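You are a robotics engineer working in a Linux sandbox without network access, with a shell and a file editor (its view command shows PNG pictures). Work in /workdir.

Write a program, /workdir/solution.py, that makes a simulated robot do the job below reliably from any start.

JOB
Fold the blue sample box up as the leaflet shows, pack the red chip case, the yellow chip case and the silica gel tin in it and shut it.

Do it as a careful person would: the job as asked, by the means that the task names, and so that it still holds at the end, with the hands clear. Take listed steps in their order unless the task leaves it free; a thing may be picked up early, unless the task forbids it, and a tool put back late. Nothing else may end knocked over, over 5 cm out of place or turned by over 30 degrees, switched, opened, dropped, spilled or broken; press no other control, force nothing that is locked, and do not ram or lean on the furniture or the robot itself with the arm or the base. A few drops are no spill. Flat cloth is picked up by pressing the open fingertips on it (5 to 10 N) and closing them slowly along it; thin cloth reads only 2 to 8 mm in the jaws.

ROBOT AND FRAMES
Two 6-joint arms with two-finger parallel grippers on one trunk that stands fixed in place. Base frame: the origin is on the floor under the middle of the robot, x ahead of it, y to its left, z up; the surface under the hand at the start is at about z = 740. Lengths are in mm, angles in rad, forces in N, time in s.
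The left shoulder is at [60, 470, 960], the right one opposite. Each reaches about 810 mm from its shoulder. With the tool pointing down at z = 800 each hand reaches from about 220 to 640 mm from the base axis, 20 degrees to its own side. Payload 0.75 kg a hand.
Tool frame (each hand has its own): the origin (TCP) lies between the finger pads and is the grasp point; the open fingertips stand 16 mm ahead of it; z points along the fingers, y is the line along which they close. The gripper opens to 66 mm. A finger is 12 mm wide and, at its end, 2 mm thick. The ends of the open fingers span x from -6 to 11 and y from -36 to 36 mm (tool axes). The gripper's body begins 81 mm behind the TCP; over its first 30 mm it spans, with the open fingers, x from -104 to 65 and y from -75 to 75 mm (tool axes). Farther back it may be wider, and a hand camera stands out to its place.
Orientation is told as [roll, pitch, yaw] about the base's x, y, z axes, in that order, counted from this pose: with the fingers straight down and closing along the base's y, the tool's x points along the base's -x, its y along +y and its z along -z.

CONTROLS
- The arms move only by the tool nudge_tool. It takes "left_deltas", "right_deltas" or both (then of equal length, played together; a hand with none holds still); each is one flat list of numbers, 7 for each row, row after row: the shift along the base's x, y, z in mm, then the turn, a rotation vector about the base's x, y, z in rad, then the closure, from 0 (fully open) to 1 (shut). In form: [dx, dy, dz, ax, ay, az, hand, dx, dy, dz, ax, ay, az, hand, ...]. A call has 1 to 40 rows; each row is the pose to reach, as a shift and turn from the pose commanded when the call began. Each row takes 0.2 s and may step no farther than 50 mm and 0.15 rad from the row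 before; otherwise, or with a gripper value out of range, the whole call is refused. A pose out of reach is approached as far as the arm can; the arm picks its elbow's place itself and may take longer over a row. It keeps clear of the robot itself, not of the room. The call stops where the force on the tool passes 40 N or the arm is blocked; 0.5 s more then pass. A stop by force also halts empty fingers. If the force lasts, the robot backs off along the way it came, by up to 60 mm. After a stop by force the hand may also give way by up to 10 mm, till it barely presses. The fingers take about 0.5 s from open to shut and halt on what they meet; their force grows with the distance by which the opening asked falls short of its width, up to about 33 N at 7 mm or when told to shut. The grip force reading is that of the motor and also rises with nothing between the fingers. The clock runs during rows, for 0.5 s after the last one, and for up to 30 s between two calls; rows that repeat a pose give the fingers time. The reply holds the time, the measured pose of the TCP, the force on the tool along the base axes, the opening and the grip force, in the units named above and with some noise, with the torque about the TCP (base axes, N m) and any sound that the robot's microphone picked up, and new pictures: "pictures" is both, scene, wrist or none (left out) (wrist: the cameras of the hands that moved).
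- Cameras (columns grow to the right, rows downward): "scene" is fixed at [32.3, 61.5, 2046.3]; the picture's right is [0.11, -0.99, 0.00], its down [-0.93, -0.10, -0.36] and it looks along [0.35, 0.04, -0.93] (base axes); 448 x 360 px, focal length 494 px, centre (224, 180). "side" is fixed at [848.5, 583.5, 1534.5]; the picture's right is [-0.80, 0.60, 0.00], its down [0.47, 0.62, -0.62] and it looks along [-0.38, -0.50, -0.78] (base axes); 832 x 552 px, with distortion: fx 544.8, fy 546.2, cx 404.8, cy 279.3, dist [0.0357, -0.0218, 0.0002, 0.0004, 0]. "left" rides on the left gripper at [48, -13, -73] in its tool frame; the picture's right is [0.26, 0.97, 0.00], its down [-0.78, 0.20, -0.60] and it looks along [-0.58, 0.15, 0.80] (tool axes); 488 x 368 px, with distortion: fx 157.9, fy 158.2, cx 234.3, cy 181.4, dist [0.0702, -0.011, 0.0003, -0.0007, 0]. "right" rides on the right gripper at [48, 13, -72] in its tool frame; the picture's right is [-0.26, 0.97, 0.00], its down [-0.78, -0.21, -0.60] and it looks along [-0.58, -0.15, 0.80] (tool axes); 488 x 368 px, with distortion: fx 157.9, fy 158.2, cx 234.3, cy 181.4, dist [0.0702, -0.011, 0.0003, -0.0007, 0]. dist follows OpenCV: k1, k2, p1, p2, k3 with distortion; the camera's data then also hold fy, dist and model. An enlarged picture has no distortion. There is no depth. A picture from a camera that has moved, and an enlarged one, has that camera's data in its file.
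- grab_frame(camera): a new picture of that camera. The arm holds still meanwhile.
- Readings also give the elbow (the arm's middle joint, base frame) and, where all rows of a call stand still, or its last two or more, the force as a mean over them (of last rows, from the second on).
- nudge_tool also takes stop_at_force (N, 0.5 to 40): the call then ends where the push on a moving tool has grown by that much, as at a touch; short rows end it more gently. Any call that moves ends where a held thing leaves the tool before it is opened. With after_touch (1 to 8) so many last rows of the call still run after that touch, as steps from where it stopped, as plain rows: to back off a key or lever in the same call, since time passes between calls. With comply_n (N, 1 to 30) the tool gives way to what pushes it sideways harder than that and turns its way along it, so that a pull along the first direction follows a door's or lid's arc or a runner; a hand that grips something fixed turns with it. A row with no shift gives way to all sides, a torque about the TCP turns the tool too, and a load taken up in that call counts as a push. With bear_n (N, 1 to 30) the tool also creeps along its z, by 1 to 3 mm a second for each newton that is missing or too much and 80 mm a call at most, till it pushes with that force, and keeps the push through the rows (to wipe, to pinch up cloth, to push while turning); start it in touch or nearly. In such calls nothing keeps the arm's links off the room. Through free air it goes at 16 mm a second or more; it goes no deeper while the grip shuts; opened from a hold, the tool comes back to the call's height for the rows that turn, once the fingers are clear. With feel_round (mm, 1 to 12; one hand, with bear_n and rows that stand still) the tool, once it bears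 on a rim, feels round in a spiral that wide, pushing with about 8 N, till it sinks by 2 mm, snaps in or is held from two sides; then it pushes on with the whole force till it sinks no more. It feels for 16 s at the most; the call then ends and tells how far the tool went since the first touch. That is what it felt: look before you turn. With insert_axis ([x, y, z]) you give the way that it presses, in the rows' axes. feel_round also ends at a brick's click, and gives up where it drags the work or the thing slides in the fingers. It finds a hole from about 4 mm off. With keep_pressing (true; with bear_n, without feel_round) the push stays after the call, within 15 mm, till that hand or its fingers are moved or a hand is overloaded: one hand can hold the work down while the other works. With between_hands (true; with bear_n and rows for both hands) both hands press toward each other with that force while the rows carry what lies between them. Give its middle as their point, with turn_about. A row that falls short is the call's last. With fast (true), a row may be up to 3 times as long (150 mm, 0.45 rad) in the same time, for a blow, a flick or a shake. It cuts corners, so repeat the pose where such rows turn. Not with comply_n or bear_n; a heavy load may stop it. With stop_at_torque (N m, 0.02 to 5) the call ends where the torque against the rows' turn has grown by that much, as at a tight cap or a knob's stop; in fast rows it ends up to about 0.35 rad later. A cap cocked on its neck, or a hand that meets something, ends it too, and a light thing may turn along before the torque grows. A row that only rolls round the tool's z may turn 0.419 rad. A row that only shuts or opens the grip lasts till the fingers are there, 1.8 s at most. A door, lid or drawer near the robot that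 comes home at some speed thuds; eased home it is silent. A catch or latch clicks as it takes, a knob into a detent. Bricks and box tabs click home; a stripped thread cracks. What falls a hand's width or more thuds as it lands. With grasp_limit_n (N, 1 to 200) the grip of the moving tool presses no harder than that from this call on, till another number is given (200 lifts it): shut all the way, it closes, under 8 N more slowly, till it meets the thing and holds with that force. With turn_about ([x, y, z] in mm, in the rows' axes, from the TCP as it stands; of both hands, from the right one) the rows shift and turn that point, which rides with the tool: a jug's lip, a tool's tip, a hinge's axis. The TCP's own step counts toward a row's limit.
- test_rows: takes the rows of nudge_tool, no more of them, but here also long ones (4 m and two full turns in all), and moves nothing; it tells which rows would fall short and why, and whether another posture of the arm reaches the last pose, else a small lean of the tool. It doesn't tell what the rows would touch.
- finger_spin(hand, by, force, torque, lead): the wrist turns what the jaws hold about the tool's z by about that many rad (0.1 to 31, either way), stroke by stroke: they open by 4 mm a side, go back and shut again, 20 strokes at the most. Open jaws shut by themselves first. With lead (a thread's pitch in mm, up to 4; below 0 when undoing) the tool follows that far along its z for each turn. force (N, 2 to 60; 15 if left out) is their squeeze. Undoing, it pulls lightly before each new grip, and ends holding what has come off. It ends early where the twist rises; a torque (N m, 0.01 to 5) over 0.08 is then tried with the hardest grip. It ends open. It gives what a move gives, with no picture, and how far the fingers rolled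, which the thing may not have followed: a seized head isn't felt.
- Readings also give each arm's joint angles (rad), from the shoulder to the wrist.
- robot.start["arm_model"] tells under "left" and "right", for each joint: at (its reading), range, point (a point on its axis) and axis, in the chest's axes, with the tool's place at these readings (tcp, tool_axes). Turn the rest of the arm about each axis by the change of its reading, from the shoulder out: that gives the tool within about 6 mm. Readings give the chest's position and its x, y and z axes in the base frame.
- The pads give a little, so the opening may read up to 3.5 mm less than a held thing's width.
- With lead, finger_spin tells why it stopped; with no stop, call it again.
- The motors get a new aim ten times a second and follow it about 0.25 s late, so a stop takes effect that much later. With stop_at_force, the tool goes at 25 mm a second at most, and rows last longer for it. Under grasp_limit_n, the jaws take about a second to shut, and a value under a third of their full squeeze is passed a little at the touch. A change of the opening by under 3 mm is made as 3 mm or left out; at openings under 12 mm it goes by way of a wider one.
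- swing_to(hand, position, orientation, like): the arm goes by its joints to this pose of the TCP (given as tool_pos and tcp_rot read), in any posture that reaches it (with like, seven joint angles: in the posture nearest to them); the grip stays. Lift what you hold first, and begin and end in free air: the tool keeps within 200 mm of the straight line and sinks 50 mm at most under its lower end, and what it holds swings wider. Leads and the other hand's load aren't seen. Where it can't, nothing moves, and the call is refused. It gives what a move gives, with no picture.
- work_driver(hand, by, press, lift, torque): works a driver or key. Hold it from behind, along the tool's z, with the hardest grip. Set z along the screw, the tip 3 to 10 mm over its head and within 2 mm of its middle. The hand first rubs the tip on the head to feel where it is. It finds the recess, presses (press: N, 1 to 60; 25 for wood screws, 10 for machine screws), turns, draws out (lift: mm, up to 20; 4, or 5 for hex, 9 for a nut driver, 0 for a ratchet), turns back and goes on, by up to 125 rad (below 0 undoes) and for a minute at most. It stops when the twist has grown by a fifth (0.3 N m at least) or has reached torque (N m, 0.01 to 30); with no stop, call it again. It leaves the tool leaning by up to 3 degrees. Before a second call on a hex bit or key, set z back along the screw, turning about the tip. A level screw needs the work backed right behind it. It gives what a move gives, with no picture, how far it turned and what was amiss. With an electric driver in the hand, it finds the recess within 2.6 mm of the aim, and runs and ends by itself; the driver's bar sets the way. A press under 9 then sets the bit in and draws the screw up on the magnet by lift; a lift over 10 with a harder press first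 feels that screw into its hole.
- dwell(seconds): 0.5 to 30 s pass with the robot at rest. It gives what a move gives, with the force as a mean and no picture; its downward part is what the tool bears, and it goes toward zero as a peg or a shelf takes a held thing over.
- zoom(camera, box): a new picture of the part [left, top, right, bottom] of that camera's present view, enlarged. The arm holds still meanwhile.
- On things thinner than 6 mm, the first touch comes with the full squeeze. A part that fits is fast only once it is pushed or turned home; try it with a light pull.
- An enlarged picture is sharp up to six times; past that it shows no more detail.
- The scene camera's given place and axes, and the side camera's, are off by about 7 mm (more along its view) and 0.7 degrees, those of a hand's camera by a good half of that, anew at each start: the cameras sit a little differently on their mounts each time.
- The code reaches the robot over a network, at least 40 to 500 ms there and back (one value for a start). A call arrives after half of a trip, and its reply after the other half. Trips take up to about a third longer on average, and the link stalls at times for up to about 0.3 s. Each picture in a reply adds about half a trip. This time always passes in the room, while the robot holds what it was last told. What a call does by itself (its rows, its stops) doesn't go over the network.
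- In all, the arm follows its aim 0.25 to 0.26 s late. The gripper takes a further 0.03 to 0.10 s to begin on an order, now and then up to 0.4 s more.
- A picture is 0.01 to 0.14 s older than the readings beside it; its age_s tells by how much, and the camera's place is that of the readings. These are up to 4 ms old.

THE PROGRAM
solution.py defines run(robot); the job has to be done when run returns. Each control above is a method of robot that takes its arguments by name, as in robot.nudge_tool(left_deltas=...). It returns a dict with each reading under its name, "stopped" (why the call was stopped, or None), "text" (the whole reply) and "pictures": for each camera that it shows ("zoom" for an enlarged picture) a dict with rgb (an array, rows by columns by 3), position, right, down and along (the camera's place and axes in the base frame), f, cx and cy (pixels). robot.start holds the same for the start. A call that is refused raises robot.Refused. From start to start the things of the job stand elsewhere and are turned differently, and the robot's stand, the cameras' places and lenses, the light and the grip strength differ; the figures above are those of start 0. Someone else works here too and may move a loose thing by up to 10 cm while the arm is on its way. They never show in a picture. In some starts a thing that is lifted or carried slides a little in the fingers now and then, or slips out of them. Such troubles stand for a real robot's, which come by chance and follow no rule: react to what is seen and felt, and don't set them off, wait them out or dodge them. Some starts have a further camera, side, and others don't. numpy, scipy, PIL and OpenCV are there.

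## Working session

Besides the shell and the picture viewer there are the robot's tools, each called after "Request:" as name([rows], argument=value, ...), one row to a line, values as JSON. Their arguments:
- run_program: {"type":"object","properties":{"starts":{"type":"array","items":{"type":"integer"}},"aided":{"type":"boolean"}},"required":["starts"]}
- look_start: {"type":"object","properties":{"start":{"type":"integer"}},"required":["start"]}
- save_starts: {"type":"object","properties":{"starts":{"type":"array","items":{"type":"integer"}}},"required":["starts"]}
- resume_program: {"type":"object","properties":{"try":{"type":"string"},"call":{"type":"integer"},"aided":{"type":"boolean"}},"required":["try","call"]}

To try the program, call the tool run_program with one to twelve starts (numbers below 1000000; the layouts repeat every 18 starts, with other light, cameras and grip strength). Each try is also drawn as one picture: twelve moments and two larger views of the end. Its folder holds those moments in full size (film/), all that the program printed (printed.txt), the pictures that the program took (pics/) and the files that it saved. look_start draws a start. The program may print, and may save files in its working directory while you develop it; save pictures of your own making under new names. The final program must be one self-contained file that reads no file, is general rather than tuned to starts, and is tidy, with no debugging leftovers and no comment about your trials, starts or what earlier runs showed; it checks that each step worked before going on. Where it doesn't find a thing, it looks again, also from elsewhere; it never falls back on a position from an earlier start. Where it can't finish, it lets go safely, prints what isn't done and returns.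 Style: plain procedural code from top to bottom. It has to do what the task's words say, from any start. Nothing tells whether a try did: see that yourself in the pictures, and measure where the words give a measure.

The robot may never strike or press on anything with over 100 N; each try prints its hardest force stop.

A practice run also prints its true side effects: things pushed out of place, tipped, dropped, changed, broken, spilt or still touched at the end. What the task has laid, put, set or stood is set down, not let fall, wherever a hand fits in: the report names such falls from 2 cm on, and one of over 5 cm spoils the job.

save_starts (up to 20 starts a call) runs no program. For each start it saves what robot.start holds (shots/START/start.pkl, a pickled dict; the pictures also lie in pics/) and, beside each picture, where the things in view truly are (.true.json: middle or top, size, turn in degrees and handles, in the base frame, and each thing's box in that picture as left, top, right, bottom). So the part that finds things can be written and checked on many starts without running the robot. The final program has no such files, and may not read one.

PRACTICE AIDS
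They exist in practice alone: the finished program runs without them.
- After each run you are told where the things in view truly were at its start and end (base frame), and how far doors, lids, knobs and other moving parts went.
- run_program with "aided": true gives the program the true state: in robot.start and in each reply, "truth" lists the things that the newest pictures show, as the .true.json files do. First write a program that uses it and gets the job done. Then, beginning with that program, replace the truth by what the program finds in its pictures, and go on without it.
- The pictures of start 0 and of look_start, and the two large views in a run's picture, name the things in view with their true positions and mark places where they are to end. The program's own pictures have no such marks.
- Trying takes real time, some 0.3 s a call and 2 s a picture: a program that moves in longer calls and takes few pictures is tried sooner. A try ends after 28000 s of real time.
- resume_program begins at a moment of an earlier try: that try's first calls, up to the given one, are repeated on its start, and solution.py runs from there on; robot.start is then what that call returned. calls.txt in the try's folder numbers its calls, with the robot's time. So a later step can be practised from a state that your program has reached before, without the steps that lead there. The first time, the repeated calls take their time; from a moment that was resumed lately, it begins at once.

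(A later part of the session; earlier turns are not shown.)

Request:
run_program(starts=[3,11,4,8], aided=true)

```text
start 3: the program ran to its end; ended at 734 s after 310 calls; force stops 1, the hardest at 40 N; side effects: none; picture: runs/054_start3/film.png
truly, at the start (base frame, mm): blue sample box middle [362.0, 31.0, 741.0], turned -146.0 degrees; red chip case middle [647.0, -314.0, 749.0], turned -55.0 degrees; blue sample box inside top [363.0, 29.0, 743.0], turned -146.0 degrees; yellow chip case middle [472.0, -381.0, 749.0], turned 63.0 degrees; silica gel tin middle [459.0, 306.0, 748.0], turned -4.0 degrees; blue sample box right lid wing middle [406.0, -208.0, 741.0], turned to 0.0 degrees (shut 90.0, open 0.0); blue sample box front wall middle [299.0, 124.0, 741.0], turned to -0.0 degrees (shut 90.0, open 0.0); blue sample box wall top middle [283.0, 148.0, 741.0], turned to -0.0 degrees (shut 90.0, open 0.0); blue sample box right back ear middle [336.0, -122.0, 741.0], turned to 0.0 degrees (shut 90.0, open 0.0); blue sample box inner wall middle [267.0, 171.0, 741.0], turned to -0.0 degrees (shut 90.0, open 0.0); blue sample box left front ear middle [387.0, 184.0, 741.0], turned to -0.0 degrees (shut 90.0, open 0.0); blue sample box lid middle [485.0, -151.0, 741.0], turned to 0.0 degrees (shut 90.0, open 0.0); blue sample box left side middle [450.0, 91.0, 741.0], turned to -0.0 degrees (shut 90.0, open 0.0); blue sample box back wall middle [425.0, -62.0, 741.0], turned to -0.0 degrees (shut 90.0, open 0.0); blue sample box right front ear middle [210.0, 64.0, 741.0], turned to -0.0 degrees (shut 90.0, open 0.0); blue sample box lid flap middle [542.0, -236.0, 741.0], turned to 0.0 degrees (shut 90.0, open 0.0)
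truly, at the end (base frame, mm): blue sample box middle [425.0, -5.0, 742.0], turned -180.0 degrees; red chip case middle [647.0, -314.0, 749.0], turned -55.0 degrees; blue sample box inside top [425.0, -7.0, 743.0], turned -180.0 degrees; yellow chip case middle [527.0, -396.0, 749.0], turned 102.0 degrees; silica gel tin middle [459.0, 306.0, 748.0], turned -4.0 degrees; blue sample box right lid wing middle [328.0, -228.0, 742.0], turned to 0.1 degrees (shut 90.0, open 0.0); blue sample box lid flap middle [425.0, -327.0, 742.0], turned to 0.1 degrees (shut 90.0, open 0.0); blue sample box lid middle [425.0, -224.0, 741.0], turned to -0.0 degrees (shut 90.0, open 0.0); blue sample box inner wall middle [425.0, 122.0, 782.0], turned to 62.4 degrees (shut 90.0, open 0.0); blue sample box wall top middle [425.0, 133.0, 757.0], turned to 43.1 degrees (shut 90.0, open 0.0); blue sample box right back ear middle [370.0, -91.0, 769.0], turned to 84.0 degrees (shut 90.0, open 0.0); blue sample box right front ear middle [371.0, 81.0, 769.0], turned to 85.1 degrees (shut 90.0, open 0.0); blue sample box left lid wing middle [522.0, -228.0, 742.0], turned to 1.0 degrees (shut 90.0, open 0.0); blue sample box front wall middle [425.0, 106.0, 748.0], turned to 14.7 degrees (shut 90.0, open 0.0); blue sample box back wall middle [425.0, -117.0, 742.0], turned to -0.0 degrees (shut 90.0, open 0.0); blue sample box left back ear middle [477.0, -90.0, 766.0], turned to 86.3 degrees (shut 90.0, open 0.0)
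truly, parts that move: blue sample box right lid wing turns from 90 (shut) to 0 (open) degrees: 0 at the start, 0 to 0.1 on the way, 0.1 at the end; blue sample box front wall turns from 90 (shut) to 0 (open) degrees: -0 at the start, -0.3 to 90.5 on the way, 14.7 at the end; blue sample box wall top turns from 90 (shut) to 0 (open) degrees: -0 at the start, -0 to 98.1 on the way, 43.1 at the end; blue sample box right back ear turns from 90 (shut) to 0 (open) degrees: 0 at the start, -28.1 to 156.8 on the way, 84 at the end; blue sample box inner wall turns from 90 (shut) to 0 (open) degrees: -0 at the start, -0 to 131.2 on the way, 62.4 at the end; blue sample box left front ear turns from 90 (shut) to 0 (open) degrees: -0 at the start, -65.6 to 156.1 on the way, 85.1 at the end; blue sample box lid turns from 90 (shut) to 0 (open) degrees: 0 at the start, -0.1 to 4.2 on the way, -0 at the end; blue sample box left side turns from 90 (shut) to 0 (open) degrees: -0 at the start, -0 to 159.8 on the way, 91.1 at the end
Trying to crease the sides: stopped in row 8 (left hand): the held thing left the tool; the commanded pose is now the measured one. Looking again.
Trying to roll the front wall over: stopped in row 15 (left hand): the force on the tool passed its limit at 40 N (the readings are from after the stop); the commanded pose is now the measured one. Looking again.
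GAVE UP DEV: no more tries

start 11: the program ran to its end; ended at 357 s after 174 calls; force stops 0; side effects: pb case red on the floor; pb tin on the floor; pb tin was dropped, not set down; pb case red was dropped, not set down; red chip case was let fall 64 cm into its place; silica gel tin was let fall 71 cm into its place; picture: runs/054_start11/film.png
truly, at the start (base frame, mm): blue sample box middle [468.0, 283.0, 741.0], turned 22.0 degrees; red chip case middle [372.0, -82.0, 749.0], turned -97.0 degrees; blue sample box inside top [468.0, 284.0, 743.0], turned 22.0 degrees; yellow chip case middle [503.0, 21.0, 749.0], turned -103.0 degrees; silica gel tin middle [261.0, 147.0, 748.0], turned 49.0 degrees; blue sample box back wall middle [426.0, 387.0, 741.0], turned to -0.0 degrees (shut 90.0, open 0.0); blue sample box lid middle [387.0, 486.0, 741.0], turned to 0.0 degrees (shut 90.0, open 0.0); blue sample box left back ear middle [327.0, 347.0, 741.0], turned to 0.0 degrees (shut 90.0, open 0.0); blue sample box left lid wing middle [296.0, 453.0, 741.0], turned to 0.0 degrees (shut 90.0, open 0.0); blue sample box right back ear middle [526.0, 426.0, 741.0], turned to 0.0 degrees (shut 90.0, open 0.0); blue sample box right lid wing middle [475.0, 525.0, 741.0], turned to 0.0 degrees (shut 90.0, open 0.0); blue sample box left front ear middle [411.0, 139.0, 741.0], turned to -0.0 degrees (shut 90.0, open 0.0); blue sample box left side middle [369.0, 243.0, 741.0], turned to -0.0 degrees (shut 90.0, open 0.0); blue sample box lid flap middle [349.0, 581.0, 741.0], turned to 0.0 degrees (shut 90.0, open 0.0); blue sample box right side middle [568.0, 323.0, 741.0], turned to -0.0 degrees (shut 90.0, open 0.0); blue sample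 box inner wall middle [531.0, 125.0, 741.0], turned to -0.0 degrees (shut 90.0, open 0.0)
truly, at the end (base frame, mm): blue sample box middle [480.0, 271.0, 742.0], turned 23.0 degrees; red chip case middle [326.0, -268.0, 9.0], turned -142.0 degrees; blue sample box inside top [480.0, 273.0, 743.0], turned 23.0 degrees; yellow chip case middle [557.0, -261.0, 749.0], turned -67.0 degrees; silica gel tin middle [197.0, -286.0, 8.0], turned 104.0 degrees; blue sample box left back ear middle [338.0, 332.0, 742.0], turned to 0.0 degrees (shut 90.0, open 0.0); blue sample box left lid wing middle [303.0, 437.0, 742.0], turned to 0.0 degrees (shut 90.0, open 0.0); blue sample box back wall middle [436.0, 374.0, 741.0], turned to -0.0 degrees (shut 90.0, open 0.0); blue sample box left side middle [382.0, 229.0, 742.0], turned to 0.0 degrees (shut 90.0, open 0.0); blue sample box lid middle [394.0, 473.0, 741.0], turned to 0.0 degrees (shut 90.0, open 0.0); blue sample box lid flap middle [353.0, 567.0, 741.0], turned to 0.0 degrees (shut 90.0, open 0.0); blue sample box right lid wing middle [481.0, 514.0, 742.0], turned to 0.0 degrees (shut 90.0, open 0.0); blue sample box right back ear middle [534.0, 416.0, 742.0], turned to 0.0 degrees (shut 90.0, open 0.0); blue sample box left front ear middle [427.0, 126.0, 742.0], turned to 0.0 degrees (shut 90.0, open 0.0); blue sample box right side middle [579.0, 314.0, 742.0], turned to 0.0 degrees (shut 90.0, open 0.0); blue sample box front wall middle [525.0, 168.0, 742.0], turned to 0.0 degrees (shut 90.0, open 0.0)
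truly, parts that move: blue sample box back wall turns from 90 (shut) to 0 (open) degrees: -0 at the start, -0 to -0 on the way, -0 at the end; blue sample box lid turns from 90 (shut) to 0 (open) degrees: 0 at the start, 0 to 0 on the way, 0 at the end; blue sample box left back ear turns from 90 (shut) to 0 (open) degrees: 0 at the start, 0 to 0 on the way, 0 at the end; blue sample box left lid wing turns from 90 (shut) to 0 (open) degrees: 0 at the start, 0 to 0 on the way, 0 at the end; blue sample box right back ear turns from 90 (shut) to 0 (open) degrees: 0 at the start, 0 to 0 on the way, 0 at the end; blue sample box right lid wing turns from 90 (shut) to 0 (open) degrees: 0 at the start, 0 to 0 on the way, 0 at the end; blue sample box left front ear turns from 90 (shut) to 0 (open) degrees: -0 at the start, -0 to -0 on the way, 0 at the end; blue sample box left side turns from 90 (shut) to 0 (open) degrees: -0 at the start, -0 to -0 on the way, 0 at the end
Trying to lay the red chip case aside: the red chip case is not to be seen. Looking again.
Trying to lay the silica gel tin aside: the silica gel tin is not to be seen. Looking again.
Trying to crease the sides: the fingertips missed the slots. Looking again.
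Trying to crease the sides: the fingertips missed the slots. Looking again.
Trying to crease the sides: the fingertips missed the slots. Looking again.
GAVE UP DEV: no more tries

start 4: the program ran to its end; ended at 543 s after 226 calls; force stops 0; side effects: none; picture: runs/054_start4/film.png
truly, at the start (base frame, mm): blue sample box middle [391.0, -35.0, 741.0], turned 144.0 degrees; red chip case middle [571.0, -501.0, 749.0], turned -6.0 degrees; blue sample box inside top [390.0, -36.0, 743.0], turned 144.0 degrees; yellow chip case middle [511.0, -419.0, 749.0], turned -12.0 degrees; silica gel tin middle [407.0, 371.0, 748.0], turned 132.0 degrees; blue sample box right side middle [304.0, 28.0, 741.0], turned to 0.0 degrees (shut 90.0, open 0.0); blue sample box right front ear middle [370.0, 119.0, 741.0], turned to -0.0 degrees (shut 90.0, open 0.0); blue sample box left lid wing middle [340.0, -272.0, 741.0], turned to 0.0 degrees (shut 90.0, open 0.0); blue sample box front wall middle [457.0, 57.0, 741.0], turned to -0.0 degrees (shut 90.0, open 0.0); blue sample box left back ear middle [413.0, -188.0, 741.0], turned to 0.0 degrees (shut 90.0, open 0.0); blue sample box wall top middle [474.0, 80.0, 741.0], turned to -0.0 degrees (shut 90.0, open 0.0); blue sample box right back ear middle [239.0, -63.0, 741.0], turned to 0.0 degrees (shut 90.0, open 0.0); blue sample box inner wall middle [490.0, 103.0, 741.0], turned to -0.0 degrees (shut 90.0, open 0.0); blue sample box back wall middle [326.0, -126.0, 741.0], turned to -0.0 degrees (shut 90.0, open 0.0); blue sample box left side middle [478.0, -97.0, 741.0], turned to -0.0 degrees (shut 90.0, open 0.0); blue sample box left front ear middle [544.0, -6.0, 741.0], turned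 to -0.0 degrees (shut 90.0, open 0.0)
truly, at the end (base frame, mm): blue sample box middle [416.0, 1.0, 742.0], turned -172.0 degrees; red chip case middle [571.0, -501.0, 749.0], turned -6.0 degrees; blue sample box inside top [416.0, -1.0, 743.0], turned -172.0 degrees; yellow chip case middle [511.0, -419.0, 749.0], turned -12.0 degrees; silica gel tin middle [407.0, 371.0, 748.0], turned 132.0 degrees; blue sample box inner wall middle [402.0, 93.0, 793.0], turned to 76.1 degrees (shut 90.0, open 0.0); blue sample box left front ear middle [456.0, 93.0, 768.0], turned to 85.6 degrees (shut 90.0, open 0.0); blue sample box wall top middle [399.0, 118.0, 785.0], turned to 42.3 degrees (shut 90.0, open 0.0); blue sample box front wall middle [401.0, 102.0, 762.0], turned to 51.8 degrees (shut 90.0, open 0.0); blue sample box right back ear middle [375.0, -92.0, 768.0], turned to 83.5 degrees (shut 90.0, open 0.0); blue sample box right side middle [334.0, -11.0, 767.0], turned to 87.6 degrees (shut 90.0, open 0.0); blue sample box right front ear middle [351.0, 78.0, 768.0], turned to 86.0 degrees (shut 90.0, open 0.0); blue sample box left side middle [498.0, 13.0, 767.0], turned to 87.8 degrees (shut 90.0, open 0.0); blue sample box left back ear middle [482.0, -76.0, 768.0], turned to 84.0 degrees (shut 90.0, open 0.0); blue sample box back wall middle [432.0, -110.0, 741.0], turned to -0.0 degrees (shut 90.0, open 0.0); blue sample box lid middle [448.0, -216.0, 741.0], turned to 0.0 degrees (shut 90.0, open 0.0)
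truly, parts that move: blue sample box right side turns from 90 (shut) to 0 (open) degrees: 0 at the start, -8.6 to 149.8 on the way, 87.6 at the end; blue sample box right front ear turns from 90 (shut) to 0 (open) degrees: -0 at the start, -32.7 to 158.7 on the way, 86 at the end; blue sample box left lid wing turns from 90 (shut) to 0 (open) degrees: 0 at the start, 0 to 0.5 on the way, 0.5 at the end; blue sample box front wall turns from 90 (shut) to 0 (open) degrees: -0 at the start, -0 to 90.3 on the way, 51.8 at the end; blue sample box left back ear turns from 90 (shut) to 0 (open) degrees: 0 at the start, -28.6 to 157.7 on the way, 84 at the end; blue sample box wall top turns from 90 (shut) to 0 (open) degrees: -0 at the start, -0 to 97.4 on the way, 42.3 at the end; blue sample box right back ear turns from 90 (shut) to 0 (open) degrees: 0 at the start, -33 to 156.9 on the way, 83.5 at the end; blue sample box inner wall turns from 90 (shut) to 0 (open) degrees: -0 at the start, -0 to 130.9 on the way, 76.1 at the end
Trying to crease the sides: the fingertips missed the slots. Looking again.
Trying to crease the sides: the fingertips missed the slots. Looking again.
Trying to roll the front wall over: stopped in row 17 (left hand): the arm was blocked; the commanded pose is now the measured one. Looking again.
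GAVE UP a place is out of the left hand's reach

start 8: the program ran to its end; ended at 533 s after 212 calls; force stops 0; side effects: none; picture: runs/054_start8/film.png
truly, at the start (base frame, mm): blue sample box middle [388.0, 50.0, 741.0], turned -169.0 degrees; red chip case middle [358.0, -366.0, 749.0], turned -45.0 degrees; blue sample box inside top [388.0, 48.0, 743.0], turned -169.0 degrees; yellow chip case middle [642.0, -388.0, 749.0], turned -27.0 degrees; silica gel tin middle [479.0, 288.0, 748.0], turned 52.0 degrees; blue sample box right side middle [283.0, 30.0, 741.0], turned to -0.0 degrees (shut 90.0, open 0.0); blue sample box right front ear middle [262.0, 140.0, 741.0], turned to -0.0 degrees (shut 90.0, open 0.0); blue sample box right lid wing middle [335.0, -187.0, 741.0], turned to 0.0 degrees (shut 90.0, open 0.0); blue sample box front wall middle [367.0, 160.0, 741.0], turned to -0.0 degrees (shut 90.0, open 0.0); blue sample box wall top middle [362.0, 189.0, 741.0], turned to -0.0 degrees (shut 90.0, open 0.0); blue sample box right back ear middle [304.0, -80.0, 741.0], turned to 0.0 degrees (shut 90.0, open 0.0); blue sample box inner wall middle [356.0, 217.0, 741.0], turned to -0.0 degrees (shut 90.0, open 0.0); blue sample box lid middle [429.0, -165.0, 741.0], turned to 0.0 degrees (shut 90.0, open 0.0); blue sample box back wall middle [409.0, -60.0, 741.0], turned to -0.0 degrees (shut 90.0, open 0.0); blue sample box lid flap middle [448.0, -266.0, 741.0], turned to 0.0 degrees (shut 90.0, open 0.0); blue sample box left side middle [493.0, 70.0, 741.0], turned to -0.0 degrees (shut 90.0, open 0.0)
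truly, at the end (base frame, mm): blue sample box middle [424.0, 0.0, 742.0], turned -174.0 degrees; red chip case middle [407.0, -418.0, 749.0], turned -82.0 degrees; blue sample box inside top [424.0, -1.0, 743.0], turned -174.0 degrees; yellow chip case middle [642.0, -388.0, 749.0], turned -27.0 degrees; silica gel tin middle [479.0, 287.0, 748.0], turned 52.0 degrees; blue sample box inner wall middle [415.0, 92.0, 792.0], turned to 67.1 degrees (shut 90.0, open 0.0); blue sample box left front ear middle [468.0, 89.0, 767.0], turned to 88.7 degrees (shut 90.0, open 0.0); blue sample box wall top middle [413.0, 117.0, 785.0], turned to 51.7 degrees (shut 90.0, open 0.0); blue sample box front wall middle [414.0, 102.0, 762.0], turned to 51.7 degrees (shut 90.0, open 0.0); blue sample box right front ear middle [364.0, 80.0, 767.0], turned to 86.9 degrees (shut 90.0, open 0.0); blue sample box right side middle [343.0, -8.0, 767.0], turned to 89.5 degrees (shut 90.0, open 0.0); blue sample box left side middle [505.0, 8.0, 767.0], turned to 90.3 degrees (shut 90.0, open 0.0); blue sample box right back ear middle [379.0, -91.0, 767.0], turned to 83.6 degrees (shut 90.0, open 0.0); blue sample box left back ear middle [485.0, -78.0, 767.0], turned to 88.7 degrees (shut 90.0, open 0.0); blue sample box back wall middle [435.0, -111.0, 742.0], turned to -0.0 degrees (shut 90.0, open 0.0); blue sample box lid middle [445.0, -218.0, 741.0], turned to 0.0 degrees (shut 90.0, open 0.0)
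truly, parts that move: blue sample box right side turns from 90 (shut) to 0 (open) degrees: -0 at the start, -8.8 to 152.8 on the way, 89.5 at the end; blue sample box right front ear turns from 90 (shut) to 0 (open) degrees: -0 at the start, -44.3 to 155.8 on the way, 86.9 at the end; blue sample box right lid wing turns from 90 (shut) to 0 (open) degrees: 0 at the start, 0 to 0 on the way, 0 at the end; blue sample box front wall turns from 90 (shut) to 0 (open) degrees: -0 at the start, -0 to 90.7 on the way, 51.7 at the end; blue sample box wall top turns from 90 (shut) to 0 (open) degrees: -0 at the start, -0 to 99.1 on the way, 51.7 at the end; blue sample box right back ear turns from 90 (shut) to 0 (open) degrees: 0 at the start, -44.7 to 154.5 on the way, 83.6 at the end; blue sample box inner wall turns from 90 (shut) to 0 (open) degrees: -0 at the start, -0 to 119.9 on the way, 67.1 at the end; blue sample box lid turns from 90 (shut) to 0 (open) degrees: 0 at the start, -0.1 to 4.2 on the way, 0 at the end
Trying to roll the front wall over: stopped in row 16 (left hand): the arm was blocked (hand on something outside); the commanded pose is now the measured one. Looking again.
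GAVE UP a place is out of the left hand's reach
```

```bash
cd /workdir; for s in 3 4 8 11; do echo "--- $s"; grep -v '^  c' runs/054_start$s/log.txt | cut -c1-200; done
```

```text
--- 3
  notice red True 0.72 0.63 0.30 0.88 0.66 0.30 0.18 0.86 [ 650. -310.   36.] [647.0, -314.0, 749.0] -55.0 0
  notice yel True 0.54 0.64 0.46 0.81 0.63 0.60 0.47 0.75 [ 475. -375.   63.] [472.0, -381.0, 749.0] 63.0 0
  notice sil True 0.37 0.96 0.86 0.85 0.44 0.94 1.00 1.01 [462.5 310.    0. ] [459.0, 306.0, 748.0] -4.0 0
 survey (366,35,-146)  truth [362.  31.] -146.0
== clear_away_red call 33
== clear_away_yel call 33
  notice yel True 0.85 [ 472.  -373.5   60. ] [472.0, -381.0, 749.0] 63.0 0
  notice yel True 0.93 [ 527.9 -389.9   12. ] [527.0, -396.0, 749.0] 102.0 0
 look4 t108 (362,31,-146)  | err 3.7,3.5,0.0  cpu1
== clear_away_sil call 49
== crease_sides call 49
     STOP stopped in row 8 (left hand): the held thing left the tool; the commanded pose is now the measured one
Trying to crease the sides: stopped in row 8 (left hand): the held thing left the tool; the commanded pose is now the measured one. Looking again.
 look5 t169 (372,-57,-133) s+ 2 | err 3.9,4.1,0.3  cpu2
 look6 t244 (382,-10,-139) s- 47 s+ 45 | err 3.5,4.2,-0.4  cpu1
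== press_sides call 103
 look7 t280 (411,16,-130) s- 80 s+ 87 fe+-18 be+-19 | err 3.9,3.4,0.4  cpu6
 look8 t306 (382,-10,-140) s- 80 s+ 87 fe+-18 be+-19 | err 3.5,3.8,-0.0  cpu1
 look9 t335 (406,8,-142) s- 87 fe--12 be--12 s+ 81 fe+-30 be+-31 | err 3.9,4.3,-0.5 be-:+8  cpu5
== fold_front_ears call 139
 look10 t358 (408,-11,-176) s- 87 fe--11 be--12 s+ 82 fe+-30 be+-31 | err 3.8,3.8,-0.0 be-:+8  cpu1
 look11 t425 (411,-9,-177) s- 87 fe- 85 be--12 s+ 90 fe+ 83 be+-31 | err 4.1,4.2,0.2 be-:+8  cpu2
== fold_back_ears call 175
 look12 t493 (412,-10,-176) s- 88 fe- 85 be- 84 s+ 90 fe+ 83 be+ 87 | err 4.4,4.2,-0.4  cpu2
== crease_front call 201
 look13 t546 (413,-10,-177) fr+29 s- 87 fe- 85 be- 84 s+ 88 fe+ 83 be+ 86 | err 4.8,3.4,0.1 s+:+4  cpu2
== roll_front call 222
 look14 t619 (416,-5,-177) fr+52 top+48 in+70 s- 88 fe- 86 be- 84 s+ 90 fe+ 88 be+ 86 | err 4.7,3.2,-0.6 top:+32 in:+30 fe+:-4  cpu1
     STOP stopped in row 15 (left hand): the force on the tool passed its limit at 40 N (the readings are from after the stop); the commanded pose is now the measured one
Trying to roll the front wall over: stopped in row 15 (left hand): the force on the tool passed its limit at 40 N (the readings are from after the stop); the commanded pose is now the measured one. Lo
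 look15 t662 (422,-7,-179) fr+41 top+55 in+66 s- 88 fe- 86 be- 84 s+ 91 fe+ 88 be+ 86 | err 4.4,3.3,-0.5 top:+25 in:+34 fe+:-4  cpu1
 look16 t734 (425,-5,-180) fr+15 top+43 in+62 s- 86 fe- 85 be- 84 s+ 91 fe+ 85 be+ 86 | err 4.1,3.1,-0.1 fr:+44 top:+37 in:+38  cpu1
GAVE UP DEV: no more tries
--- 4
  notice red True 0.21 0.48 0.19 0.79 0.12 0.08 0.17 0.79 [ 577.5 -500.    84. ] [571.0, -501.0, 749.0] -6.0 0
  notice yel True 0.44 0.48 0.47 0.93 0.53 0.65 0.45 0.92 [ 515.  -417.5   78. ] [511.0, -419.0, 749.0] -12.0 0
  notice sil True 0.60 0.47 0.94 0.48 0.47 0.95 0.49 0.48 [410. 370.   0.] [407.0, 371.0, 748.0] 132.0 0
 survey (397,-32,144)  truth [391. -35.] 144.0
== clear_away_red call 33
== clear_away_yel call 33
== clear_away_sil call 33
== crease_sides call 33
Trying to crease the sides: the fingertips missed the slots. Looking again.
 look2 t119 (392,-34,144)  | err 5.0,2.6,0.1  cpu1
Trying to crease the sides: the fingertips missed the slots. Looking again.
 look3 t155 (392,-33,144)  | err 5.7,2.7,0.1  cpu1
 look4 t232 (382,-8,-139) s- 47 s+ 45 | err 4.5,2.3,0.3  cpu1
== press_sides call 93
 look5 t263 (381,-10,-137) s- 88 fe--14 be--14 s+ 87 fe+-12 be+-12 | err 4.8,2.0,-0.4 s+:+5 fe+:+11  cpu3
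== fold_front_ears call 105
 look6 t284 (408,-8,-175) s- 88 fe--14 be--14 s+ 87 fe+-12 be+-12 | err 5.3,1.6,-0.3 s+:+4 fe+:+11  cpu1
 look7 t350 (412,-8,-175) s- 88 fe- 85 be--14 s+ 88 fe+ 85 be+-12 | err 4.9,2.2,-0.3 fe+:+5  cpu2
== fold_back_ears call 141
 look8 t418 (416,-7,-174) s- 88 fe- 85 be- 84 s+ 88 fe+ 85 be+ 84 | err 5.7,2.4,-0.7 be-:+4 fe+:+5  cpu2
== crease_front call 167
 look9 t472 (420,-6,-175) fr+30 s- 87 fe- 85 be- 84 s+ 87 fe+ 85 be+ 84 | err 5.3,1.7,0.3 top:-7 in:+10 be-:+5 fe+:+4  cpu2
== roll_front call 188
     STOP stopped in row 17 (left hand): the arm was blocked; the commanded pose is now the measured one
Trying to roll the front wall over: stopped in row 17 (left hand): the arm was blocked; the commanded pose is now the measured one. Looking again.
GAVE UP a place is out of the left hand's reach
--- 8
  notice red True 0.21 0.13 0.44 0.90 0.81 0.24 0.35 0.90 [ 350.  -367.5   45. ] [358.0, -366.0, 749.0] -45.0 0
  notice yel True 0.47 0.56 0.47 1.07 0.58 0.54 0.51 1.07 [ 632.5 -390.    63. ] [642.0, -388.0, 749.0] -27.0 0
  notice sil True 0.85 0.96 0.93 0.49 0.44 0.95 0.91 0.48 [475. 285.   0.] [479.0, 288.0, 748.0] 52.0 0
 survey (383,48,-170)  truth [388.  50.] -169.0
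== clear_away_red call 33
  notice red True 1.02 [ 351.5 -366.    45. ] [358.0, -366.0, 749.0] -45.0 0
  notice red True 0.97 [ 401.5 -418.5    9. ] [407.0, -418.0, 749.0] -82.0 0
 look4 t117 (388,50,-169)  | err -4.9,-1.8,-0.6  cpu1
== clear_away_yel call 49
== clear_away_sil call 49
== crease_sides call 49
 look5 t199 (394,-4,-140) s- 47 s+ 46 | err -5.7,-1.3,-0.3  cpu1
== press_sides call 79
 look6 t234 (398,-2,-138) s- 90 fe--21 be--21 s+ 90 fe+-20 be+-20 | err -6.0,-1.5,-0.2 fe-:+12  cpu3
== fold_front_ears call 91
 look7 t256 (418,-3,-176) s- 90 fe--21 be--21 s+ 90 fe+-20 be+-20 | err -5.3,-1.8,-0.1 fe-:+12  cpu1
 look8 t327 (420,1,-176) s- 90 fe- 84 be--21 s+ 90 fe+ 89 be+-20 | err -5.1,-2.0,-0.2  cpu2
== fold_back_ears call 127
 look9 t399 (422,-2,-176) s- 90 fe- 84 be- 84 s+ 90 fe+ 89 be+ 89 | err -4.7,-2.1,-0.4  cpu2
== crease_front call 153
 look10 t455 (426,-1,-177) fr+30 s- 88 fe- 84 be- 84 s+ 90 fe+ 89 be+ 89 | err -5.4,-1.7,0.1  cpu2
== roll_front call 174
     STOP stopped in row 16 (left hand): the arm was blocked (hand on something outside); the commanded pose is now the measured one
Trying to roll the front wall over: stopped in row 16 (left hand): the arm was blocked (hand on something outside); the commanded pose is now the measured one. Looking again.
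GAVE UP a place is out of the left hand's reach
--- 11
  notice red True 0.85 0.61 0.49 0.71 0.39 0.40 0.48 0.88 [372.5 -85.   81. ] [372.0, -82.0, 749.0] -97.0 0
  notice yel True 0.68 0.79 0.91 0.92 0.53 0.61 0.91 0.93 [505.   17.5  78. ] [503.0, 21.0, 749.0] -103.0 0
  notice sil True 0.46 0.72 0.43 0.39 0.42 0.84 0.85 0.42 [262.5 142.5   0. ] [261.0, 147.0, 748.0] 49.0 0
 survey (471,277,22)  truth [468. 283.] 22.0
== clear_away_red call 33
  notice red True 0.99 [374. -85.  81.] [372.0, -82.0, 749.0] -97.0 0
     heard thud
  notice red False -0.01 [ 309.  -313.5   45. ] [326.0, -268.0, 9.0] -142.0 0
  notice red False 0.37 0.30 0.21 0.21 [ 627.5 -385.    48. ] [326.0, -268.0, 9.0] -142.0 0
  notice red False 0.29 0.30 0.30 0.19 [ 282.5 -517.5   48. ] [326.0, -268.0, 9.0] -142.0 0
  notice red False 0.12 0.23 0.25 0.21 [672.5 582.5  48. ] [326.0, -268.0, 9.0] -142.0 0
  notice red False 0.17 0.18 0.34 0.44 [ 595.  -302.5    0. ] [326.0, -268.0, 9.0] -142.0 0
Trying to lay the red chip case aside: the red chip case is not to be seen. Looking again.
 look8 t165 (468,283,22)  | err 3.4,-6.5,-0.3  cpu1
== clear_away_yel call 73
  notice yel True 0.91 [503.5  13.   75. ] [503.0, 21.0, 749.0] -103.0 0
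  notice yel True 0.98 [ 557.6 -264.7   24. ] [557.0, -261.0, 749.0] -67.0 0
 look11 t198 (468,283,22)  | err 3.4,-6.4,-0.3  cpu1
== clear_away_sil call 89
  notice sil True 0.74 [264.  142.5   0. ] [261.0, 147.0, 748.0] 49.0 0
     heard thud
  notice sil False 0.35 [ 265.1 -140.2    0. ] [197.0, -286.0, 8.0] 104.0 0
  notice sil False 0.43 0.43 0.43 0.42 [ 297.5 -390.     0. ] [197.0, -286.0, 8.0] 104.0 0
  notice sil False 0.43 0.43 0.42 0.40 [432.5  72.5   0. ] [197.0, -286.0, 8.0] 104.0 0
  notice sil False 0.41 0.42 0.42 0.42 [440.  85.   0.] [197.0, -286.0, 8.0] 104.0 0
  notice sil False 0.41 0.45 0.43 0.52 [ 260.  -332.5    0. ] [197.0, -286.0, 8.0] 104.0 0
Trying to lay the silica gel tin aside: the silica gel tin is not to be seen. Looking again.
 look18 t258 (468,283,22)  | err 3.4,-6.5,-0.3  cpu1
== crease_sides call 129
Trying to crease the sides: the fingertips missed the slots. Looking again.
 look19 t291 (472,279,22)  | err 3.5,-6.3,0.2  cpu1
Trying to crease the sides: the fingertips missed the slots. Looking again.
 look20 t324 (477,275,23)  | err 2.7,-6.4,-0.3  cpu1
Trying to crease the sides: the fingertips missed the slots. Looking again.
 look21 t356 (480,271,23)  | err 3.5,-6.1,0.1 s-:+4  cpu1
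GAVE UP DEV: no more tries
```

```bash
cd /workdir && sec(){ awk "/== $2/{f=1;next} /^==/{f=0} f" runs/$1/log.txt | cut -c1-210 | head -${3:-30}; }; echo start0; sec 053_start0 roll_front 14; echo start3; sec 054_start3 roll_front 24; echo start4; sec 054_start4 roll_front 10; echo start8; sec 054_start8 roll_front 10
cat > tools/sec.sh <<'E'
awk "/== $2/{f=1;next} /^==/{f=0} f" /workdir/runs/$1/log.txt | cut -c1-220 | tail -n +${4:-1} | head -${3:-30}
E
chmod +x tools/sec.sh
```

```text
start0
  c173 t461 | l [-24,25,6] e[0,1,2] F[-1,2,22] g36.2 | r [28,-205,26] e[0,0,1] F[-1,0,0] g0.0 | (411,10,-3) 
  c175 t467 | r [30,-121,68] e[2,-3,-1] F[1,1,0] g35.9 | (411,10,-3) fr+84 top+6 in+6 s- 85 fe- 89
  c177 t472 | r [26,-88,46] e[-2,-1,-5] F[-2,1,11] g36.7 | (411,10,-3) fr+90 top+98 in+20 s- 90 fe- 92 s+ 90 fe+ 92
  c179 t476 | r [25,-79,8] e[-3,2,0] F[0,3,1] g65.9 | (411,10,-3) in+41 fe- 90 fe+ 90
  c181 t479 | r [25,-84,6] e[-3,-1,-2] F[-2,0,-3] g8.4 | (411,9,-3) top+71 in+109
  c183 t482 | r [30,-82,20] e[2,1,0] F[2,3,-2] g16.5 | (411,9,-3) top+70
  c185 t484 | r [29,-84,20] e[1,-1,0] F[2,2,0] g8.9 | (411,9,-3) top+71
     heard click, click
  c187 t488 | r [28,-85,6] e[0,-2,-6] F[4,4,9] g8.9 | (411,9,-3) top+80 in+100
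  c189 t492 | r [29,-83,110] e[1,0,0] F[3,2,0] g36.2 | (411,9,-3) in+99
  c191 t497 | l [-23,27,108] e[1,2,-2] F[1,0,-1] g36.5 | (411,9,-3) 
 look11 t504 (411,9,-3) fr+90 top+80 in+99 s- 90 fe- 90 be- 85 s+ 90 fe+ 90 be+ 88 | err 3.0,0.8,-0.0 in:-53 fe-:-4  cpu2
start3
  c225 t560 | r [-26,25,6] e[-2,1,2] F[-6,7,25] g35.8 | l [30,-205,27] e[2,0,2] F[2,0,-1] g0.0 | (414,-9,-177) 
  c227 t565 | l [31,-119,70] e[3,-1,2] F[1,1,0] g35.8 | (414,-9,-177) fr+86 top+6 in+6 fe- 89 fe+ 89
  c229 t570 | l [26,-87,45] e[-2,0,-6] F[0,2,10] g36.5 | (414,-9,-177) fr+90 top+98 in+20 s- 90 fe- 92 s+ 90 fe+ 92
  c231 t574 | l [26,-77,10] e[-2,4,2] F[0,2,1] g65.9 | (415,-9,-177) top+97 in+37 fe- 90 fe+ 90
  c233 t577 | l [22,-80,3] e[-6,3,-5] F[-1,2,-6] g23.4 | (414,-5,-176) top+35 in+124
  c235 t579 | l [22,-82,9] e[-6,1,-11] F[1,4,-9] g22.4 | (414,-4,-176) tilt2 top+30 in+130 back+2
  c237 t581 | l [23,-82,17] e[-5,1,-3] F[-5,-2,-10] g22.7 | (415,-4,-176) tilt5 back+5
  c239 t585 | l [21,-83,4] e[-7,0,-8] F[0,2,11] g23.0 | (413,-3,-176) top+31 in+129
  c241 t588 | l [22,-83,8] e[-6,0,-12] F[2,3,-11] g23.0 | (413,-3,-176) tilt1 
  c243 t591 | l [25,-82,19] e[-3,1,-1] F[-2,-2,-8] g22.7 | (416,-3,-177) tilt6 top+29 in+131 back+6
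  c245 t594 | l [23,-83,5] e[-5,0,-7] F[-2,0,13] g23.7 | (414,-3,-176) in+129
  c247 t598 | l [24,-83,7] e[-4,0,-13] F[8,11,-8] g23.4 | (415,-3,-177) tilt1 in+130
  c249 t600 | l [31,-86,21] e[3,-3,1] F[2,2,0] g12.8 | (416,-5,-177) top+69 in+107
  c251 t604 | l [29,-87,4] e[1,-4,-8] F[3,3,11] g10.2 | (416,-5,-177) top+72 in+108
  c253 t608 | l [30,-83,108] e[2,0,-2] F[5,7,-1] g35.5 | (416,-5,-177) fr+78 top+49 in+72 fe- 89
  c255 t612 | r [-23,22,111] e[1,-1,1] F[1,-1,0] g35.8 | (416,-5,-177) fr+52 top+48 in+70 fe- 86 fe+ 88
 look14 t619 (416,-5,-177) fr+52 top+48 in+70 s- 88 fe- 86 be- 84 s+ 90 fe+ 88 be+ 86 | err 4.7,3.2,-0.6 top:+32 in:+30 fe+:-4  cpu1
  c260 t632 | r [-26,24,6] e[-2,0,2] F[-5,5,23] g35.8 | l [28,-204,26] e[0,1,1] F[0,1,-1] g0.0 | (417,-4,-177) 
  c262 t637 | l [29,-118,68] e[1,0,0] F[0,-1,-1] g35.5 | (417,-4,-177) 
  c264 t642 | l [8,-75,54] e[-20,12,2] F[-8,0,22] g35.8 | (417,-4,-177) top+57 in+64 s- 90 fe- 88
     STOP stopped in row 15 (left hand): the force on the tool passed its limit at 40 N (the readings are from after the stop); the commanded pose is now the measured one
Trying to roll the front wall over: stopped in row 15 (left hand): the force on the tool passed its limit at 40 N (the readings are from after the stop); the commanded pose is now the measured one. Looking agai
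  c267 t647 | l [21,-69,49] e[0,0,0] F[0,0,7] g63.7 | (421,-6,-179) fr+36 top+67 in+58
  c269 t650 | r [-14,21,23] e[9,-6,16] F[-1,0,-2] g35.8 | (421,-7,-179) top+63 in+62
start4
  c191 t486 | r [-26,26,3] e[-2,2,-1] F[-4,3,21] g36.8 | l [28,-204,25] e[0,1,0] F[-1,1,-1] g0.0 | (420,-6,-175) 
  c193 t492 | l [31,-120,72] e[3,-2,3] F[-3,-5,0] g36.0 | (420,-6,-175) fr+84 top+6 in+5 fe- 89 fe+ 89
  c195 t496 | l [26,-87,45] e[-2,0,-6] F[3,5,8] g37.1 | (420,-6,-175) fr+87 top+96 in+17 s- 90 s+ 90
  c197 t500 | l [24,-76,7] e[-4,5,-1] F[3,6,1] g66.1 | (421,-5,-174) fr+90 in+38
  c199 t503 | l [20,-81,2] e[-8,2,-6] F[-3,-2,-4] g23.8 | (419,-1,-173) top+37 in+123
  c201 t505 | l [20,-82,8] e[-8,1,-12] F[1,5,-8] g22.8 | (419,0,-173) tilt2 top+31 in+129 back+2
  c203 t507 | l [21,-82,15] e[-7,1,-5] F[-1,1,-8] g22.8 | (420,0,-173) tilt5 top+30 in+131 back+5
  c205 t511 | l [19,-82,3] e[-9,1,-9] F[1,3,10] g23.4 | (418,0,-173) top+31 in+128
  c207 t514 | l [21,-82,6] e[-7,1,-14] F[3,5,-10] g23.4 | (419,0,-174) tilt1 
  c209 t516 | l [23,-81,16] e[-5,2,-4] F[1,3,-8] g22.8 | (421,0,-174) tilt5 top+29 in+131 back+5
start8
  c177 t469 | r [-22,23,9] e[2,-1,5] F[-5,2,21] g36.5 | l [27,-204,25] e[-1,1,0] F[0,0,-1] g0.0 | (427,1,-177) 
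  c179 t475 | l [29,-121,70] e[1,-3,2] F[0,-1,0] g35.5 | (428,1,-177) fr+84 top+6 in+6 fe- 89
  c181 t480 | l [26,-88,47] e[-2,-1,-4] F[0,0,14] g36.2 | (428,1,-177) fr+91 top+99 in+16 s- 91 fe- 94 s+ 91 fe+ 94
  c183 t485 | l [23,-77,7] e[-5,4,-1] F[-2,0,0] g66.0 | (428,1,-177) top+98 in+38 fe- 90 fe+ 90
  c185 t488 | l [20,-78,4] e[-8,5,-4] F[-3,0,-5] g29.1 | (427,5,-176) fr+88 top+62 in+93
  c187 t491 | l [18,-81,6] e[-10,2,-14] F[-1,1,-9] g25.1 | (425,6,-175) tilt1 fr+89 top+40 in+119
  c189 t494 | l [19,-81,14] e[-9,2,-6] F[-4,-2,-11] g26.9 | (426,7,-175) tilt4 in+117 back+4
  c191 t498 | l [18,-82,4] e[-10,1,-8] F[-4,-1,11] g26.1 | (425,7,-175) top+43 in+115
  c193 t501 | l [18,-81,6] e[-10,2,-14] F[8,11,-9] g26.4 | (426,7,-175) 
  c195 t504 | l [19,-82,15] e[-9,1,-5] F[-6,-3,-10] g25.5 | (427,7,-175) tilt4 top+40 in+118 back+4
```

```bash
cd /workdir && echo s3; tools/sec.sh 054_start3 press_sides 20; echo s4;  tools/sec.sh 054_start4 press_sides 6; echo s8;  tools/sec.sh 054_start8 press_sides 6; echo s0;  tools/sec.sh 053_start0 press_sides 6
```

```text
s3
  c105 t251 | r [-139,0,20] e[1,0,-2] F[1,0,-1] g0.0 | l [143,0,25] e[3,0,3] F[-1,-3,0] g0.0 | (382,-10,-139) 
  c107 t257 | r [-56,-3,24] e[-4,-3,-7] F[-4,-1,3] g0.0 | l [62,1,34] e[11,1,4] F[5,-1,6] g0.0 | (392,3,-138) s- 124 s+ 141 fe+-9 be+-9
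  c109 t264 | r [-52,-2,20] e[-3,-2,-8] F[-6,-1,5] g0.0 | l [57,1,27] e[8,1,0] F[9,3,7] g0.0 | (392,2,-138) s- 137 fe--3 be--3 s+ 152 fe+-42 be+-42
  c111 t268 | r [-49,12,14] e[-2,12,-12] F[-1,1,1] g0.0 | l [-3,-18,7] e[-50,-18,-18] F[1,-3,4] g0.0 | (412,14,-129) s- 82 s+ 128 fe+-18 be+-19
  c113 t274 | r [-129,-1,86] e[1,-1,-4] F[3,0,-2] g0.0 | l [133,0,91] e[3,0,1] F[1,0,-1] g0.0 | (411,16,-130) s- 80 s+ 87
 look7 t280 (411,16,-130) s- 80 s+ 87 fe+-18 be+-19 | err 3.9,3.4,0.4  cpu6
  c118 t290 | r [-95,10,88] e[1,0,2] F[3,-1,0] g39.7 | (411,16,-130) 
  c120 t295 | r [-84,10,27] e[1,0,2] F[0,1,2] g1.9 | (412,16,-130) 
  c122 t297 | r [-120,-12,27] e[0,-1,-1] F[5,-1,-1] g1.9 | (381,-10,-140) s- 90
  c124 t300 | r [-80,10,93] e[2,0,1] F[2,-1,0] g35.5 | (382,-10,-140) s- 80
 look8 t306 (382,-10,-140) s- 80 s+ 87 fe+-18 be+-19 | err 3.5,3.8,-0.0  cpu1
  c128 t313 | r [-138,-1,25] e[2,-1,3] F[0,1,0] g0.0 | l [143,0,23] e[3,0,1] F[0,2,-1] g0.0 | (382,-10,-140) 
  c130 t318 | r [-51,0,31] e[0,0,1] F[-4,-1,3] g0.0 | l [50,-1,29] e[-2,-1,-1] F[3,2,5] g0.0 | (383,-8,-139) s- 139 fe--5 be--5 s+ 146 fe+-23 be+-24
  c132 t321 | r [-48,0,28] e[0,0,1] F[-2,-2,7] g0.0 | l [47,-1,25] e[-1,-1,-2] F[8,3,8] g0.0 | (383,-8,-139) s- 144 fe--17 be--18 s+ 151 fe+-39 be+-39
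  c134 t324 | r [-46,0,25] e[1,0,0] F[-5,-3,14] g0.0 | l [44,-1,19] e[-3,-1,-6] F[13,8,12] g0.0 | (383,-8,-139) s- 149 fe--28 be--28 s+ 160 fe+-66 be+-66
  c136 t329 | r [-129,-1,91] e[1,-1,1] F[1,1,-1] g0.0 | l [131,0,91] e[1,0,1] F[1,1,-1] g0.0 | (406,8,-142) s- 87 fe--12 be--12 s+ 81 fe+-30 be+-31
 look9 t335 (406,8,-142) s- 87 fe--12 be--12 s+ 81 fe+-30 be+-31 | err 3.9,4.3,-0.5 be-:+8  cpu5
s4
  c95 t240 | r [-140,0,22] e[0,0,0] F[1,0,0] g0.0 | l [141,-1,21] e[1,-1,-1] F[2,2,-1] g0.0 | (382,-8,-139) 
  c97 t245 | r [-53,-2,30] e[-2,-2,0] F[-3,0,5] g0.0 | l [56,-1,30] e[4,-1,-1] F[6,1,3] g0.0 | (382,-7,-138) s- 138 fe--3 be--3 s+ 137 fe+-3 be+-3
  c99 t249 | r [-50,-2,26] e[-1,-2,-1] F[-7,-1,9] g0.0 | l [52,-1,25] e[4,-1,-2] F[9,1,8] g0.0 | (382,-7,-138) s- 145 fe--19 be--19 s+ 146 fe+-20 be+-20
  c101 t252 | r [-48,-2,23] e[-1,-2,-2] F[-5,-3,12] g0.0 | l [51,0,23] e[4,0,-3] F[12,-1,14] g0.0 | (382,-7,-138) s- 150 fe--33 be--33 s+ 149 fe+-28 be+-29
  c103 t258 | r [-130,-1,90] e[0,-1,0] F[1,-1,-1] g0.0 | l [131,0,91] e[1,0,1] F[1,4,-1] g0.0 | (381,-10,-137) s- 88 fe--14 be--14 s+ 87 fe+-12 be+-12
 look5 t263 (381,-10,-137) s- 88 fe--14 be--14 s+ 87 fe+-12 be+-12 | err 4.8,2.0,-0.4 s+:+5 fe+:+11  cpu3
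s8
  c81 t208 | r [-139,0,23] e[1,0,1] F[-1,-1,0] g0.0 | l [139,-3,20] e[-1,-3,-2] F[0,-1,0] g0.0 | (394,-4,-140) 
  c83 t213 | r [-55,-2,29] e[-4,-2,-2] F[-10,2,4] g0.0 | l [58,-2,31] e[7,-2,1] F[6,-1,4] g0.0 | (398,1,-139) s- 138 fe--4 be--5 s+ 138 fe+-5 be+-5
  c85 t219 | r [-50,-2,25] e[-2,-2,-3] F[-10,0,10] g0.0 | l [54,-1,26] e[6,-1,-2] F[11,3,9] g0.0 | (398,1,-139) s- 148 fe--26 be--26 s+ 148 fe+-27 be+-27
  c87 t223 | r [-49,-2,22] e[-2,-2,-4] F[-6,-3,15] g0.0 | l [53,-1,23] e[6,-1,-3] F[12,1,15] g0.0 | (398,1,-139) s- 153 fe--44 be--45 s+ 152 fe+-39 be+-40
  c89 t228 | r [-129,1,89] e[1,1,-1] F[3,0,0] g0.0 | l [130,0,91] e[0,0,1] F[-1,-3,0] g0.0 | (398,-2,-138) s- 90 fe--21 be--21 s+ 90 fe+-20 be+-20
 look6 t234 (398,-2,-138) s- 90 fe--21 be--21 s+ 90 fe+-20 be+-20 | err -6.0,-1.5,-0.2 fe-:+12  cpu3
s0
  c77 t202 | l [-142,0,22] e[-2,0,0] F[-1,-1,0] g0.0 | r [142,-1,23] e[2,-1,1] F[-2,-4,0] g0.0 | (384,2,-41) 
  c79 t207 | l [-53,-2,30] e[-1,-2,-1] F[-6,-1,3] g0.0 | r [57,-1,31] e[6,-1,0] F[5,-1,2] g0.0 | (385,0,-41) s- 138 fe--4 be--4 s+ 138 fe+-4 be+-4
  c81 t212 | l [-49,-2,26] e[-1,-2,-1] F[-8,0,7] g0.0 | r [53,-1,25] e[4,-1,-2] F[9,-1,10] g0.0 | (386,0,-41) s- 145 fe--20 be--21 s+ 147 fe+-25 be+-25
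  c83 t216 | l [-48,-2,23] e[-1,-2,-2] F[-10,-1,15] g0.0 | r [51,-1,24] e[4,-1,-2] F[12,1,14] g0.0 | (386,0,-41) s- 150 fe--33 be--33 s+ 150 fe+-33 be+-33
  c85 t221 | l [-129,-1,89] e[1,-1,-1] F[3,0,-1] g0.0 | r [129,0,88] e[-1,0,-2] F[0,0,0] g0.0 | (384,2,-42) s- 88 fe--14 be--14 s+ 88 fe+-15 be+-15
 look6 t227 (384,2,-42) s- 88 fe--14 be--14 s+ 88 fe+-15 be+-15 | err 2.1,1.2,-0.3  cpu3
```

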